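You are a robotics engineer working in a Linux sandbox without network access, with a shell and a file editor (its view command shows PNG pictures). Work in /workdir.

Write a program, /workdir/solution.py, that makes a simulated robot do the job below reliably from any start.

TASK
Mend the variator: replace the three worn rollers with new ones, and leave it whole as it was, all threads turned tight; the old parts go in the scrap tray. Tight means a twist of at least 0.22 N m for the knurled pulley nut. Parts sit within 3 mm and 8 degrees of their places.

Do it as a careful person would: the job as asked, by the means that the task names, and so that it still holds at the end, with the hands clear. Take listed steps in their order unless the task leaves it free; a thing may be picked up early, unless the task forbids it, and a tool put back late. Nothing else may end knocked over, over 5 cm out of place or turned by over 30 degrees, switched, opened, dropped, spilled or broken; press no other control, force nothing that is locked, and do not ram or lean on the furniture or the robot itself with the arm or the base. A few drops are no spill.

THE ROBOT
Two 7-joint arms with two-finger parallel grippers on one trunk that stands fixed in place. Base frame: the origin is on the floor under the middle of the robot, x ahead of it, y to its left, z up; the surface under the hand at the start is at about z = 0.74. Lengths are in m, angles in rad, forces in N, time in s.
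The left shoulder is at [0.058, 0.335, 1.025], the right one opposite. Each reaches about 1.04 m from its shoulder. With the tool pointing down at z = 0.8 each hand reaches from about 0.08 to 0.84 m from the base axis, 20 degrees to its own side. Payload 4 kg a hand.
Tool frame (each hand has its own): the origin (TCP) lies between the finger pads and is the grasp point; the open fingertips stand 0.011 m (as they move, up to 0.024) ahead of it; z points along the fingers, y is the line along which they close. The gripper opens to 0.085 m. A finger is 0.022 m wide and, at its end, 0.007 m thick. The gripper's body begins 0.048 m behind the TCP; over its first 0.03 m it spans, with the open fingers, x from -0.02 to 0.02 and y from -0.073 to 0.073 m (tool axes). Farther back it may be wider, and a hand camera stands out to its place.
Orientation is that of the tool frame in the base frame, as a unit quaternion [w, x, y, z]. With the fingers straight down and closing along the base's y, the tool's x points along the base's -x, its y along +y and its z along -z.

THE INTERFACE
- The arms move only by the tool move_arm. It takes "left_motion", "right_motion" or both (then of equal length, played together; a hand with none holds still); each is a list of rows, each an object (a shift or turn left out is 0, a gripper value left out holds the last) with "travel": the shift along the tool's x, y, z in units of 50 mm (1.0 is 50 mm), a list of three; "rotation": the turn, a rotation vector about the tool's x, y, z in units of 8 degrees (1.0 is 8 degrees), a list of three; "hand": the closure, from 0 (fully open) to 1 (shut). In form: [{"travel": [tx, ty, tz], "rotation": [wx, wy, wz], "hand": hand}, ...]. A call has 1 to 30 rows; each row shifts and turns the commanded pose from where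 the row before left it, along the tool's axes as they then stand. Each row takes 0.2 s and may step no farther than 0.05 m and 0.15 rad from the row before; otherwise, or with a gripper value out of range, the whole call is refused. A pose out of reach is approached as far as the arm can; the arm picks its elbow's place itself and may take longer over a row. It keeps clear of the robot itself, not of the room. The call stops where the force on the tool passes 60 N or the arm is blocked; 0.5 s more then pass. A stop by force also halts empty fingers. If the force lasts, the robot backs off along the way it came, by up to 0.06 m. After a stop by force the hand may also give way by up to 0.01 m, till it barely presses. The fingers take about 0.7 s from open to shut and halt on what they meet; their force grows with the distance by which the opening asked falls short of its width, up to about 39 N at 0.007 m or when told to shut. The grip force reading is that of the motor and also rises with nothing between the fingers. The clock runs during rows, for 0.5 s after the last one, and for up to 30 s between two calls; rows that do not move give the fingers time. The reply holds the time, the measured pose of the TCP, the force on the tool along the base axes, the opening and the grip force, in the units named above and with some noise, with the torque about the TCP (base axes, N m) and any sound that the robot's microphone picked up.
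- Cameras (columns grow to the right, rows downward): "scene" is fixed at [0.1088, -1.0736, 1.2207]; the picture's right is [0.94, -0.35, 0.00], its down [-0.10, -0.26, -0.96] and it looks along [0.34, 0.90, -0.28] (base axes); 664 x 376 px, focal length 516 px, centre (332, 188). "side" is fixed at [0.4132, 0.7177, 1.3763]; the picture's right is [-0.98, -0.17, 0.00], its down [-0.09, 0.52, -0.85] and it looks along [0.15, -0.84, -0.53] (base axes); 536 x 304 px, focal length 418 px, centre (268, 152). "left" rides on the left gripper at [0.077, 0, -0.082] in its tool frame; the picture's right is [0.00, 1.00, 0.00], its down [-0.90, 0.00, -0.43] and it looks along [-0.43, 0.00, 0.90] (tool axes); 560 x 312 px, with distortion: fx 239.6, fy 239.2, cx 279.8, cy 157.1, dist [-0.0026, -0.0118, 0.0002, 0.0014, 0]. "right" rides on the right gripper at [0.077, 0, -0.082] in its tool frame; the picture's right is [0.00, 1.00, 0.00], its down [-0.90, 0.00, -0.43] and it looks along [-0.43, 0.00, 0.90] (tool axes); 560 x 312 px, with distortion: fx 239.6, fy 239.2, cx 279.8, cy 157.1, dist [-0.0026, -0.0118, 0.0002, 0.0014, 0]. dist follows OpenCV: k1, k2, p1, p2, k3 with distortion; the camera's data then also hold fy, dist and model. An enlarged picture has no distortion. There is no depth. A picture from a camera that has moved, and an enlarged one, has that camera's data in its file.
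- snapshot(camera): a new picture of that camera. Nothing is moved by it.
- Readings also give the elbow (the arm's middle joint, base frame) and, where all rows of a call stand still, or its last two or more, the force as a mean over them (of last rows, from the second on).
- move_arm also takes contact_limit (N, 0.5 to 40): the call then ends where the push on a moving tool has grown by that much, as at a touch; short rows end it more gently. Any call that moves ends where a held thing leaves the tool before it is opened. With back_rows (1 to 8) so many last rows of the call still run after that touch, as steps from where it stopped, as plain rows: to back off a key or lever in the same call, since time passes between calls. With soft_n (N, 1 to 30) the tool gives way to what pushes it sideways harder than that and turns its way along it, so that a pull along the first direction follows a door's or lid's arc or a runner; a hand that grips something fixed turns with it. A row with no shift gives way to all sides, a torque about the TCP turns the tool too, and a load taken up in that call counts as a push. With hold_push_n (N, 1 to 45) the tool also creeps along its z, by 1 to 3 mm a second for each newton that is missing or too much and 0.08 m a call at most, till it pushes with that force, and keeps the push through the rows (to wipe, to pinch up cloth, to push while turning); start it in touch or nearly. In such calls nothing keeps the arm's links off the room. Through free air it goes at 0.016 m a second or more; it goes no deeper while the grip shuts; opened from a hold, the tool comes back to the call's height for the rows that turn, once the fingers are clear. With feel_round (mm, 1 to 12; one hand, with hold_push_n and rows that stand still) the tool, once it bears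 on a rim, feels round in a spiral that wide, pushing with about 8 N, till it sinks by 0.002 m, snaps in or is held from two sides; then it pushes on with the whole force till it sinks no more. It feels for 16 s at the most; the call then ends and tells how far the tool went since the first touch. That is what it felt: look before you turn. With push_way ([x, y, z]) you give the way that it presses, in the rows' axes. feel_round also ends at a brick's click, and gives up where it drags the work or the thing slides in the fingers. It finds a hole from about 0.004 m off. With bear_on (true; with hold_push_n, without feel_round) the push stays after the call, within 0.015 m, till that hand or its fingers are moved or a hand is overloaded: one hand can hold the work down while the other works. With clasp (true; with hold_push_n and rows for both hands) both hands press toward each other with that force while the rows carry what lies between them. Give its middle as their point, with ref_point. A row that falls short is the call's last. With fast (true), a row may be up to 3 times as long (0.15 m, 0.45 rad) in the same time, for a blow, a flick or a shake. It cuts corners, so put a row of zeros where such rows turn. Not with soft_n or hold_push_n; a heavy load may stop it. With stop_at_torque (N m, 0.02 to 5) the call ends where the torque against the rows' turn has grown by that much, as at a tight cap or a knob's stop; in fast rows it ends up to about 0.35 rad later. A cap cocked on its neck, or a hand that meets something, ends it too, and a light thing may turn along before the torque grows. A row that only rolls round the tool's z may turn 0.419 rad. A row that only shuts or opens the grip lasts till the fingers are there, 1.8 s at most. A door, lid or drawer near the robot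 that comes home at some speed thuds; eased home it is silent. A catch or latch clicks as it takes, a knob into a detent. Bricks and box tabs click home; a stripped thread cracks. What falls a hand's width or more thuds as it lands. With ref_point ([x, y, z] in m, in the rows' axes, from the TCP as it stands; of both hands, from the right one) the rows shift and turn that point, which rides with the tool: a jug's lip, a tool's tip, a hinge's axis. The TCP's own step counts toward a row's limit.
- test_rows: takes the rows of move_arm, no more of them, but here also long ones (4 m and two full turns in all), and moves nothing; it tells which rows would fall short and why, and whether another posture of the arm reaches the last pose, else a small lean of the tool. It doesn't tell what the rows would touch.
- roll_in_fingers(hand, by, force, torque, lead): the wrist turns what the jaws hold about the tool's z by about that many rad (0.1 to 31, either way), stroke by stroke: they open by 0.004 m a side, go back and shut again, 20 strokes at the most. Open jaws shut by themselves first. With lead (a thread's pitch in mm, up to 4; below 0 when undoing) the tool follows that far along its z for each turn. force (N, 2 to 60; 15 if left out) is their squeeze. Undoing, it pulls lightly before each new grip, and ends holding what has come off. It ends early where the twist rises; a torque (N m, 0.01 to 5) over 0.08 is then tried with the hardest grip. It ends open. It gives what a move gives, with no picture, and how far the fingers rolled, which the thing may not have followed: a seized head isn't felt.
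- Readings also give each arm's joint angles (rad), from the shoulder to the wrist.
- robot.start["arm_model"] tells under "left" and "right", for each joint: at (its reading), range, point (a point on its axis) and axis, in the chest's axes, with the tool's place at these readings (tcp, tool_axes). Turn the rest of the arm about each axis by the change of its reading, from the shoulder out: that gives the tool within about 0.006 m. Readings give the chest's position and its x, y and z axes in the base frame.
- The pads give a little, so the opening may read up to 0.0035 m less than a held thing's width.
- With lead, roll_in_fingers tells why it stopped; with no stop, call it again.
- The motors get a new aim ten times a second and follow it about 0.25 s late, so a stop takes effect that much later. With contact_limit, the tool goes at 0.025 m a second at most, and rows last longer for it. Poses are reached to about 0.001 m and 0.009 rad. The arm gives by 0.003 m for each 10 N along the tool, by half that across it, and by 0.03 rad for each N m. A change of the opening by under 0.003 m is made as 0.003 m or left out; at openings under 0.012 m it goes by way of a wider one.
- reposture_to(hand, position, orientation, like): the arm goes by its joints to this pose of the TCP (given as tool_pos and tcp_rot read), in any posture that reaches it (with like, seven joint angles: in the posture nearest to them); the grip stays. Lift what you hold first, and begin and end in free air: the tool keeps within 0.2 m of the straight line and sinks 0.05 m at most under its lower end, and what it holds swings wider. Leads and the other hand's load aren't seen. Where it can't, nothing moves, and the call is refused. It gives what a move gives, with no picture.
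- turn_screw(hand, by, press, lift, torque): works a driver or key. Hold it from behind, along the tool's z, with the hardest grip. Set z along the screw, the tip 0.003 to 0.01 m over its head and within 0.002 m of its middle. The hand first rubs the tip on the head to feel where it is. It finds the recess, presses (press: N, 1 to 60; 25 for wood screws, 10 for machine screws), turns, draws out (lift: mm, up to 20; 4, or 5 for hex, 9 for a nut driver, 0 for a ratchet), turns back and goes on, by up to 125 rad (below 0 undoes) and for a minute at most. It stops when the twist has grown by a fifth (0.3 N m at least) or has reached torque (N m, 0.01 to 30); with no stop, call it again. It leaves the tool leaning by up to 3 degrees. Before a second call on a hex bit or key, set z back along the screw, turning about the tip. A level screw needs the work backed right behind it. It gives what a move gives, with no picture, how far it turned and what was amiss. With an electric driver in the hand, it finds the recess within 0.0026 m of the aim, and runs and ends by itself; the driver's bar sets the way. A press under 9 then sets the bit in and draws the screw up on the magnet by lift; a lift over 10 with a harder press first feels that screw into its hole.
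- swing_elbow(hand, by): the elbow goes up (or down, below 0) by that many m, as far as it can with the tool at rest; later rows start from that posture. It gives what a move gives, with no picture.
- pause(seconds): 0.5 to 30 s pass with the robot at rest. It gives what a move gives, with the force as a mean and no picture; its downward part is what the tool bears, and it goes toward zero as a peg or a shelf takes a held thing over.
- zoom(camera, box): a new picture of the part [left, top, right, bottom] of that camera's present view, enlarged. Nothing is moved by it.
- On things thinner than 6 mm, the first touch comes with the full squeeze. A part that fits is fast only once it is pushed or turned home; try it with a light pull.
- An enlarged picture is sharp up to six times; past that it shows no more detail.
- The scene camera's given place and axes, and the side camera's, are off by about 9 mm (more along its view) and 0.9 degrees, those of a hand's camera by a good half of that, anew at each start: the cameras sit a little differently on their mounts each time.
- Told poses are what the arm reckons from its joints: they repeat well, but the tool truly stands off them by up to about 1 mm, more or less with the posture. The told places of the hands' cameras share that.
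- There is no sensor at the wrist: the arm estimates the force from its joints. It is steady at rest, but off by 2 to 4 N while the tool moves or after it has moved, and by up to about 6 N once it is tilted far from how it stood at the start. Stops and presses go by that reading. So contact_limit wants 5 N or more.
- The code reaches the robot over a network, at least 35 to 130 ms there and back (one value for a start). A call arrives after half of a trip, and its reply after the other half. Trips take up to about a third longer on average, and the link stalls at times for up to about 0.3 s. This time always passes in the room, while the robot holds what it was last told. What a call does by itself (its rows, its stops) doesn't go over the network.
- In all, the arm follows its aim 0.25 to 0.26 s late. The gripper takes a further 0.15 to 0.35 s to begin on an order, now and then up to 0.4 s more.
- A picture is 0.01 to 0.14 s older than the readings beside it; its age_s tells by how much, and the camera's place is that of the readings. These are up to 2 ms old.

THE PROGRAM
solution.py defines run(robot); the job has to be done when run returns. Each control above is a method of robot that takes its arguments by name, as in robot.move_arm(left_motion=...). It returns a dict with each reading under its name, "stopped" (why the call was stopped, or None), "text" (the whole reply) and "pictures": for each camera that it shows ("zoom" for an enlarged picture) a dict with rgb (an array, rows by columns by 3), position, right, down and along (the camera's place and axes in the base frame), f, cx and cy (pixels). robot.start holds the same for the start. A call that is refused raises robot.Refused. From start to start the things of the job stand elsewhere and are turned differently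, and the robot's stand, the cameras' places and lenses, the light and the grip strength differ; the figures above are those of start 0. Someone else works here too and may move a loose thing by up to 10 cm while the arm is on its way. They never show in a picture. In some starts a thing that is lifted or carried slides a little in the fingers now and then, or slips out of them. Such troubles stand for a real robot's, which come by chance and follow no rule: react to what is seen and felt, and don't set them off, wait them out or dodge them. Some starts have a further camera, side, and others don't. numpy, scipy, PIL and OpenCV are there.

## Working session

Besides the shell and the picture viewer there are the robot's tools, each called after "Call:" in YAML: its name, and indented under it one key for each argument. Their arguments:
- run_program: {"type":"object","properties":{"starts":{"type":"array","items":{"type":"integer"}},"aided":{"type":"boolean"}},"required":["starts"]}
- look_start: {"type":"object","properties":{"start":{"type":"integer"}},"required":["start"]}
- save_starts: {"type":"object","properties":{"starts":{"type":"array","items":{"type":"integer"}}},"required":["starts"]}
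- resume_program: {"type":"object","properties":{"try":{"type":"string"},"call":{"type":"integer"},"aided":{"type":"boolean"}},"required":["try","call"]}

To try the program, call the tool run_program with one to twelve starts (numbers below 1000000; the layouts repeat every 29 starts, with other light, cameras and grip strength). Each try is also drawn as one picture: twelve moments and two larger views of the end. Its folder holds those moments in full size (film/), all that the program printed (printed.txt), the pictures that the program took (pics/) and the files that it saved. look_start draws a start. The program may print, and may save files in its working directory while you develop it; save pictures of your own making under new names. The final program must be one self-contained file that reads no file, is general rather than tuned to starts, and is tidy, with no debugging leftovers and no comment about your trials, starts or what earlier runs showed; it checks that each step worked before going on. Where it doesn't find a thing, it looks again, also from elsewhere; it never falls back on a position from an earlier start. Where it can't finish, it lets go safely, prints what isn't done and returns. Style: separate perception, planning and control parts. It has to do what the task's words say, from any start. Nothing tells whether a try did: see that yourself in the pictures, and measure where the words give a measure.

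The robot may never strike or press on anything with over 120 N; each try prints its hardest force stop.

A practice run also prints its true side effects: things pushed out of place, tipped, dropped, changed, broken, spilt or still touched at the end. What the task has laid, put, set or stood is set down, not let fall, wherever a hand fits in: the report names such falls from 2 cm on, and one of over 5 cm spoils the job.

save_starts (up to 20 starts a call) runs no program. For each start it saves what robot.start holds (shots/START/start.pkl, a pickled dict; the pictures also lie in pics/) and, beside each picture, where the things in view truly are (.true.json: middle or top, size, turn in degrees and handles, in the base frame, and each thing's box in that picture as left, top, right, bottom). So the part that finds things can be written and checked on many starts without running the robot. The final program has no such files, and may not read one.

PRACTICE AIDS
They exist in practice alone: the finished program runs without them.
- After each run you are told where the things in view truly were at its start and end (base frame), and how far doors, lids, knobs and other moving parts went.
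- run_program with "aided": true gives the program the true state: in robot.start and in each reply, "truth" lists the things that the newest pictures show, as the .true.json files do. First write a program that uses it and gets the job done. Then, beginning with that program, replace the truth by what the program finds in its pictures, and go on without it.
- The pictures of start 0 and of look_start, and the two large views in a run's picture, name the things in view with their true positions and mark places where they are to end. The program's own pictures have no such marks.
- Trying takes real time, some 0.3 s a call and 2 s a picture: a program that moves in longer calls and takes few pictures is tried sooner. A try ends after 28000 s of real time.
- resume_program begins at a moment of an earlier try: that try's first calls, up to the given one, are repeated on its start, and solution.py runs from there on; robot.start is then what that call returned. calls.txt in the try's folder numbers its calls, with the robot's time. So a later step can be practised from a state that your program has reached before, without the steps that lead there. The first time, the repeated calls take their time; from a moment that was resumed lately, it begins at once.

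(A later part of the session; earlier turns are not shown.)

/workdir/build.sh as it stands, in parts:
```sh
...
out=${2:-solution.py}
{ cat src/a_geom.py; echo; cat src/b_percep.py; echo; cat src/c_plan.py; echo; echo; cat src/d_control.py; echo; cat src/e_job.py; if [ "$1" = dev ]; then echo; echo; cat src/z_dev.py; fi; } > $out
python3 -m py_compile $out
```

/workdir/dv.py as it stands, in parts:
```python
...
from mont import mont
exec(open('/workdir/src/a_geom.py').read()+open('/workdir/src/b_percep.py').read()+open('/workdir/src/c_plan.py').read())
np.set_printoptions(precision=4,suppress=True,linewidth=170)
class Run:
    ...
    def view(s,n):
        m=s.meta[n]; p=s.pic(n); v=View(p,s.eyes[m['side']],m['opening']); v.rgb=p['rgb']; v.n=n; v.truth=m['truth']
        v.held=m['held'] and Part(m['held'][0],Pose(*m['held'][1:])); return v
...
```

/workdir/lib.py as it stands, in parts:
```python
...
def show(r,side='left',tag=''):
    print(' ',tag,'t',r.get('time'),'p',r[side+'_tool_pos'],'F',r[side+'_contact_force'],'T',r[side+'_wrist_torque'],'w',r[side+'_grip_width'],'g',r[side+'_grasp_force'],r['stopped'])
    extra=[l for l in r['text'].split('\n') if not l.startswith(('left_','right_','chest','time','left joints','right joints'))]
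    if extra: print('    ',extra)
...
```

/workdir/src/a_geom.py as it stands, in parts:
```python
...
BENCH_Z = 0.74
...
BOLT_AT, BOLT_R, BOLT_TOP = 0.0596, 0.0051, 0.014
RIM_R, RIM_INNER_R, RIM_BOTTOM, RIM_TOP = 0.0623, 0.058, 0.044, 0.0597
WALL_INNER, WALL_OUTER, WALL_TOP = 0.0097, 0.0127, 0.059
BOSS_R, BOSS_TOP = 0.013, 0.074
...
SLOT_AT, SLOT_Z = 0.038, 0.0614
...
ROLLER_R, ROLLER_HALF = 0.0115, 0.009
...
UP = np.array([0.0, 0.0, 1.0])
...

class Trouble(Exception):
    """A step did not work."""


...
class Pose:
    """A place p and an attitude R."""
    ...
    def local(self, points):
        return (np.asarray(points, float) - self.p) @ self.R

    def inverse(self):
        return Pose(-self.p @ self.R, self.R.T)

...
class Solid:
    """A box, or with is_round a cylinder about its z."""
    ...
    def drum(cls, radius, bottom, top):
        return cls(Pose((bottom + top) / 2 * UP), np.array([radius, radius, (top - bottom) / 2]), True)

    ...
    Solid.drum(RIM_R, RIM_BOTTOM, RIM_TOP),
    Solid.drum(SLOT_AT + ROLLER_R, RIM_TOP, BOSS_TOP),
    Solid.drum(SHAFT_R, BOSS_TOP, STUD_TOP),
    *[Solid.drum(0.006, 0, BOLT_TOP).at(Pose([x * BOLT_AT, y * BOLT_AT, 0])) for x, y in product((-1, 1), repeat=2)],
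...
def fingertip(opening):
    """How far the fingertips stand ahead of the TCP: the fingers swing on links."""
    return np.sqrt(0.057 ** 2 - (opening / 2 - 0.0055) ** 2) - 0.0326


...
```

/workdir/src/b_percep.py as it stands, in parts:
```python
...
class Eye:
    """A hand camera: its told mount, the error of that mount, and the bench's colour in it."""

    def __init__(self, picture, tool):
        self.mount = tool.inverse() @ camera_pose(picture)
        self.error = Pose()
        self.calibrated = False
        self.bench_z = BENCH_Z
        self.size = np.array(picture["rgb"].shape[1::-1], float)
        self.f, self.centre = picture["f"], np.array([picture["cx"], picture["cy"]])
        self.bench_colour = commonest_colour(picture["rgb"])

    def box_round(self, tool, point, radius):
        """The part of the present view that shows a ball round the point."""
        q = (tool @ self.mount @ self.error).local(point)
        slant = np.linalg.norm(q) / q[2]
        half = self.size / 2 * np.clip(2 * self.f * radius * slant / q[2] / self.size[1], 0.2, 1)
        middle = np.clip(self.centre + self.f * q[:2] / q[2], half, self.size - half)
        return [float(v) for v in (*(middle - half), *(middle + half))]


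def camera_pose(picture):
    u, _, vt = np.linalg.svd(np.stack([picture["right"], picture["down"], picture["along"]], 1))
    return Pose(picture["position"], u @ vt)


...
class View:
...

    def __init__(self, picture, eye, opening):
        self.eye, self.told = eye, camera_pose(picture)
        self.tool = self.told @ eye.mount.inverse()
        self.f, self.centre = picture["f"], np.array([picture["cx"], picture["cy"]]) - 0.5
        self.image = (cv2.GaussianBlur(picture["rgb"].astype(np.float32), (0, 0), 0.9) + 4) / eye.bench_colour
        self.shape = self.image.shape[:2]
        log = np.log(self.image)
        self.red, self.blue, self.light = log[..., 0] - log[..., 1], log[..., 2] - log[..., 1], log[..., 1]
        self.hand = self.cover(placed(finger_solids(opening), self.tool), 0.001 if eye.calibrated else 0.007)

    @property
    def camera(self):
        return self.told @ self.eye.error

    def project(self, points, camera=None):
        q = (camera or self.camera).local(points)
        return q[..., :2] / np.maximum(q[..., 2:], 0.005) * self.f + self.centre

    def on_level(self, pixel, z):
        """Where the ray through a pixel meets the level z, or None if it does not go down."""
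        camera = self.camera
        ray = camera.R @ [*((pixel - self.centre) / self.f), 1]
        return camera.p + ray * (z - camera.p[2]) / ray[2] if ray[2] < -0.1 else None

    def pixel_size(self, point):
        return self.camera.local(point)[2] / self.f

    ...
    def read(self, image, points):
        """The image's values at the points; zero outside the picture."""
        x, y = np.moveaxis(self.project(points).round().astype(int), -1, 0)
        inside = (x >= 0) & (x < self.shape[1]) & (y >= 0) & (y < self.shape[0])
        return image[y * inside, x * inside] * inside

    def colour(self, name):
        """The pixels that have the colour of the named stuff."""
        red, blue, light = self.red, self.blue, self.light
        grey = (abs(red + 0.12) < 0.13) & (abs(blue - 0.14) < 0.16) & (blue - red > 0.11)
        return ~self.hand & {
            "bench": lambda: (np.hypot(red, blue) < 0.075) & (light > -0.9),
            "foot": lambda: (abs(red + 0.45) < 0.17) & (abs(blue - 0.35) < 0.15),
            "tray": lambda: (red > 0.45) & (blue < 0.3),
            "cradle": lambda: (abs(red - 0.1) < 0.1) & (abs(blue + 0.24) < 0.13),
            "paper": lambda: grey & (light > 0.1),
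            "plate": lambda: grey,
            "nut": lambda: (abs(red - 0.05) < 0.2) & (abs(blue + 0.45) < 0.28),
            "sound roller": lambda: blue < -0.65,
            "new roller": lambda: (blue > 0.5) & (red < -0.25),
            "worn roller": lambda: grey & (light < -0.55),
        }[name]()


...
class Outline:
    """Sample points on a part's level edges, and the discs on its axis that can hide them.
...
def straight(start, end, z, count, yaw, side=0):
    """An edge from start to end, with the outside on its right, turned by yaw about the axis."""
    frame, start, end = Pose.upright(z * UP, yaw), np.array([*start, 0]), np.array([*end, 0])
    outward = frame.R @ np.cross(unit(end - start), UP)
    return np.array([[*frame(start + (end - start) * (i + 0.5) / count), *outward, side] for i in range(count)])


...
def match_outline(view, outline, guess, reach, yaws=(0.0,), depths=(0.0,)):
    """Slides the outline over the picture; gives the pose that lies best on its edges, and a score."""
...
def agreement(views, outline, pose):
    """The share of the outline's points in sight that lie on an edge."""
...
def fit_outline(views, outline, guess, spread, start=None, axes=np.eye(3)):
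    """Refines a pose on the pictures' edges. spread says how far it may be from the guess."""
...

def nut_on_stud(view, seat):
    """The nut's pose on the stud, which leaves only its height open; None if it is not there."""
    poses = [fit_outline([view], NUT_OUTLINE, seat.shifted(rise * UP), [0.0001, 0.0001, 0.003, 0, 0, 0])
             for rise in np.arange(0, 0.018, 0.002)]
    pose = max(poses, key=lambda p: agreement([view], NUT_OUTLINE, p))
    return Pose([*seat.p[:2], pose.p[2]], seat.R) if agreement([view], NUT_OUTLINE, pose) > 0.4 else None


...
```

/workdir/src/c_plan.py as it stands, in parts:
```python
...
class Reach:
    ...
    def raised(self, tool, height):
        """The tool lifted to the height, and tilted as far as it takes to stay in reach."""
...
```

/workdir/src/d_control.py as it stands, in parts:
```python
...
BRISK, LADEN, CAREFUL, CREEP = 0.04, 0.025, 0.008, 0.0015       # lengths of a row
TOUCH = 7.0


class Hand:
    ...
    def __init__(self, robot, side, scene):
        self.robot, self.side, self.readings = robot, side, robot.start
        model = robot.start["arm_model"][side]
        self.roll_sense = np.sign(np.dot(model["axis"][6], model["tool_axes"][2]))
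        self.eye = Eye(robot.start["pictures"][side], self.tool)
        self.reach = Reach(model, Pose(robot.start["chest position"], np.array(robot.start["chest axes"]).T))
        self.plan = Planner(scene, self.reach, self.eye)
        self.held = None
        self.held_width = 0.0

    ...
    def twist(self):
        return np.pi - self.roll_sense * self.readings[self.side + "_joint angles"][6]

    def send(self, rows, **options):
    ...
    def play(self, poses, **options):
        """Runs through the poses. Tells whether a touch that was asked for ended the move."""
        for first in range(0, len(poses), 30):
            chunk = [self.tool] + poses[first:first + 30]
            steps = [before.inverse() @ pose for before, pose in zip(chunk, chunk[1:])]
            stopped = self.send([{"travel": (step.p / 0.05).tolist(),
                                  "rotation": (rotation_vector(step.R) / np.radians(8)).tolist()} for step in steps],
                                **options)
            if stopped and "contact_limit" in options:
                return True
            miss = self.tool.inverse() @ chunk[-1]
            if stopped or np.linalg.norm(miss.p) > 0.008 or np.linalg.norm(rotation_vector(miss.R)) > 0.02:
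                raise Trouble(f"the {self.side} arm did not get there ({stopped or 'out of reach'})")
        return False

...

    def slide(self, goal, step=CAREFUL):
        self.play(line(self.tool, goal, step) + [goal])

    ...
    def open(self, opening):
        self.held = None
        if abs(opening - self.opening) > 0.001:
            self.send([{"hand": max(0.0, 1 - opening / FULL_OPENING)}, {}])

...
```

View /workdir/m.png

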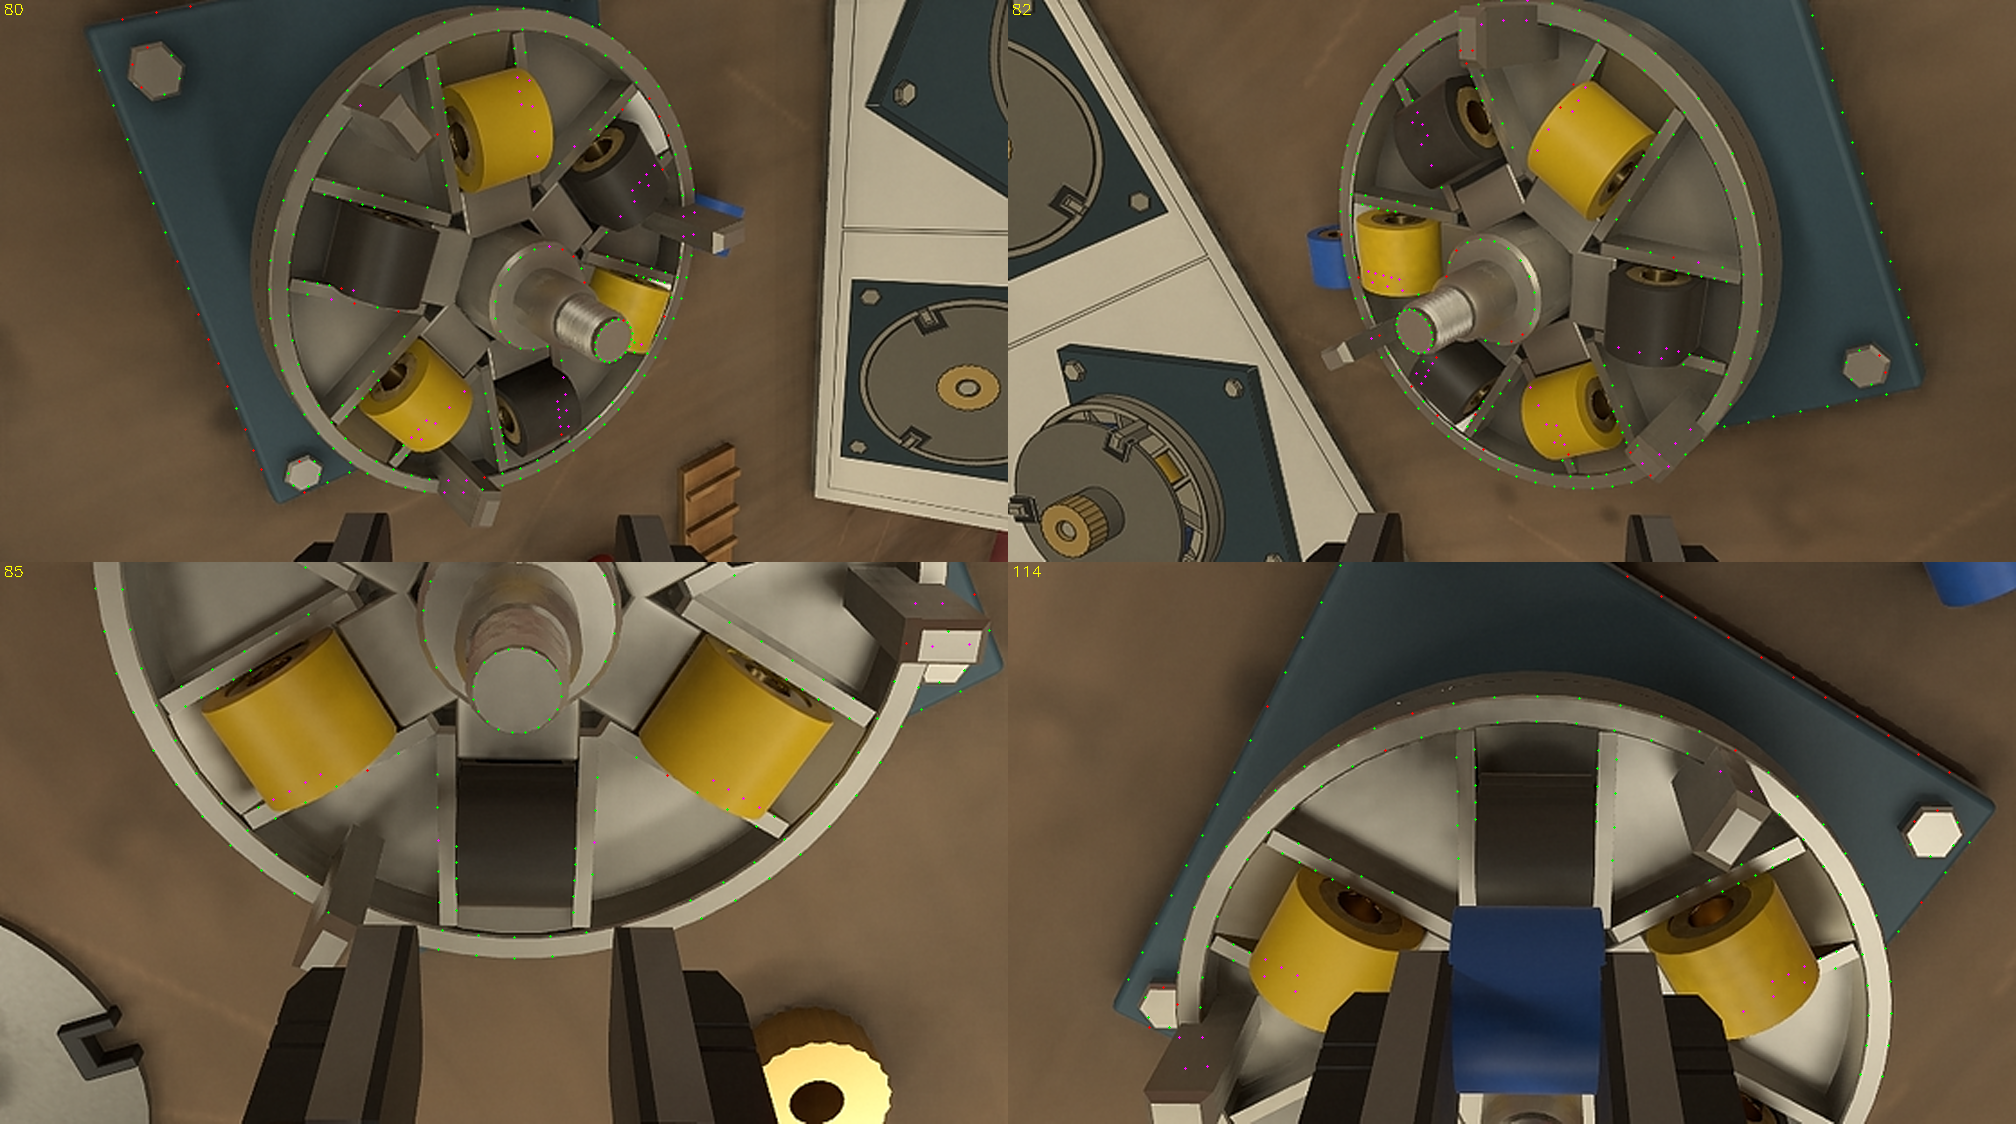

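```bash
cd /workdir && python3 - <<'E'
p='src/a_geom.py'; s=open(p).read()
s=s.replace("0.0623, 0.058, 0.044, 0.0597","0.0623, 0.0583, 0.044, 0.0597")
s=s.replace("""    Solid.drum(SLOT_AT + ROLLER_R, RIM_TOP, BOSS_TOP),
""","""    Solid.drum(BOSS_R, RIM_TOP, BOSS_TOP),
""")
s=s.replace('''class Trouble(Exception):
    """A step did not work."""
''','''class Trouble(Exception):
    """A step did not work."""
''')
open(p,'w').write(s)

p='src/b_percep.py'; s=open(p).read()
s=s.replace('''    """A hand camera: its told mount, the error of that mount, and the bench's colour in it."""

    def __init__(self, picture, tool):
        self.mount = tool.inverse() @ camera_pose(picture)
        self.error = Pose()
        self.calibrated = False
        self.bench_z = BENCH_Z
''','''    """A hand camera: its told mount, the error of that mount, and the bench's colour in it.

    fingers is where the camera shows the real tool, from the told one.
    """

    def __init__(self, picture, tool):
        self.told_mount = tool.inverse() @ camera_pose(picture)
        self.error, self.fingers = Pose(), Pose()
        self.calibrated = False
''')
s=s.replace('''    def box_round(self, tool, point, radius):''','''    @property
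    def mount(self):
        return self.fingers.inverse() @ self.told_mount

    def box_round(self, tool, point, radius):''')
s=s.replace('''    def __init__(self, picture, eye, opening):
        self.eye, self.told = eye, camera_pose(picture)''','''    def __init__(self, picture, eye, opening):
        self.eye, self.told, self.opening = eye, camera_pose(picture), opening''')
s=s.replace('''def nut_on_stud(view, seat):''','''def sight_fingers(view):
    """Where the real tool stands from the one that the view was taken for; None if its fingertips do not show."""
    inner, tip = view.opening / 2 + 0.0002, Pose((fingertip(view.opening) - 0.0012) * UP)
    outline = Outline([edge for s in (-1, 1) for edge in (
        straight((0.0087, s * (inner + 0.0015)), (0.0087, s * (inner + 0.006)), 0, 6, 0),
        straight((0.0067, s * inner), (-0.009, s * inner), 0, 12, 0))], [])
    view.hand[:] = False
    guess = view.tool @ tip
    pose, _ = match_outline(view, outline, guess, 0.004, depths=np.linspace(-0.005, 0.005, 11))
    pose = fit_outline([view], outline, guess, [0.002, 0.002, 0.002, 0, 0, 0], pose, view.tool.R)
    return Pose(guess.local(pose.p)) if agreement([view], outline, pose) > 0.75 else None


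def nut_on_stud(view, seat):''')
s=s.replace('''"worn roller": lambda: grey & (light < -0.55),''','''"worn roller": lambda: grey & (light < -0.2),''')
open(p,'w').write(s)

p='src/d_control.py'; s=open(p).read()
s=s.replace('''        self.eye = Eye(robot.start["pictures"][side], self.tool)''','''        self.eye = Eye(robot.start["pictures"][side], self.told)''')
s=s.replace('''    @property
    def tool(self):
        w, x, y, z = self.readings[self.side + "_tcp_rot"]
        return Pose(self.readings[self.side + "_tool_pos"], Rotation.from_quat([x, y, z, w]).as_matrix())
''','''    @property
    def told(self):
        w, x, y, z = self.readings[self.side + "_tcp_rot"]
        return Pose(self.readings[self.side + "_tool_pos"], Rotation.from_quat([x, y, z, w]).as_matrix())

    @property
    def tool(self):
        return self.told @ self.eye.fingers
''')
s=s.replace('''        return np.pi - self.roll_sense * self.readings[self.side + "_joint angles"][6]
''','''        return np.pi - self.roll_sense * self.joints[6]
''').replace('''    @property
    def twist(self):''','''    @property
    def joints(self):
        return self.readings[self.side + "_joint angles"]

    @property
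    def twist(self):''')
s=s.replace('''            chunk = [self.tool] + poses[first:first + 30]
''','''            chunk = [self.told] + [pose @ self.eye.fingers.inverse() for pose in poses[first:first + 30]]
''').replace("miss = self.tool.inverse() @ chunk[-1]","miss = self.told.inverse() @ chunk[-1]")
s=s.replace('''    def slide(self, goal, step=CAREFUL):''','''    def straighten(self):
        """Brings the arm into its usual posture, with the elbow up, if it has left it."""
        if abs(self.joints[0]) > 1.6 or abs(self.twist - self.reach.twist(self.tool)) > 0.5:
            self.slide(self.reach.raised(self.tool, BENCH_Z + 0.28), BRISK)
            self.readings = self.robot.reposture_to(
                hand=self.side, position=self.told.p.tolist(), orientation=self.readings[self.side + "_tcp_rot"],
                like=[*USUAL_POSTURE, self.joints[6]])

    def slide(self, goal, step=CAREFUL):''')
s=s.replace("TOUCH = 7.0\n","TOUCH = 7.0\nUSUAL_POSTURE = [0.0, 0.35, -0.4, 1.45, 0.15, 1.45]              # all joints but the last\n")
open(p,'w').write(s)
E
sed -n '/^# ---- Any part/,$p' src/b_percep.py | wc -l
```

```text
183
```

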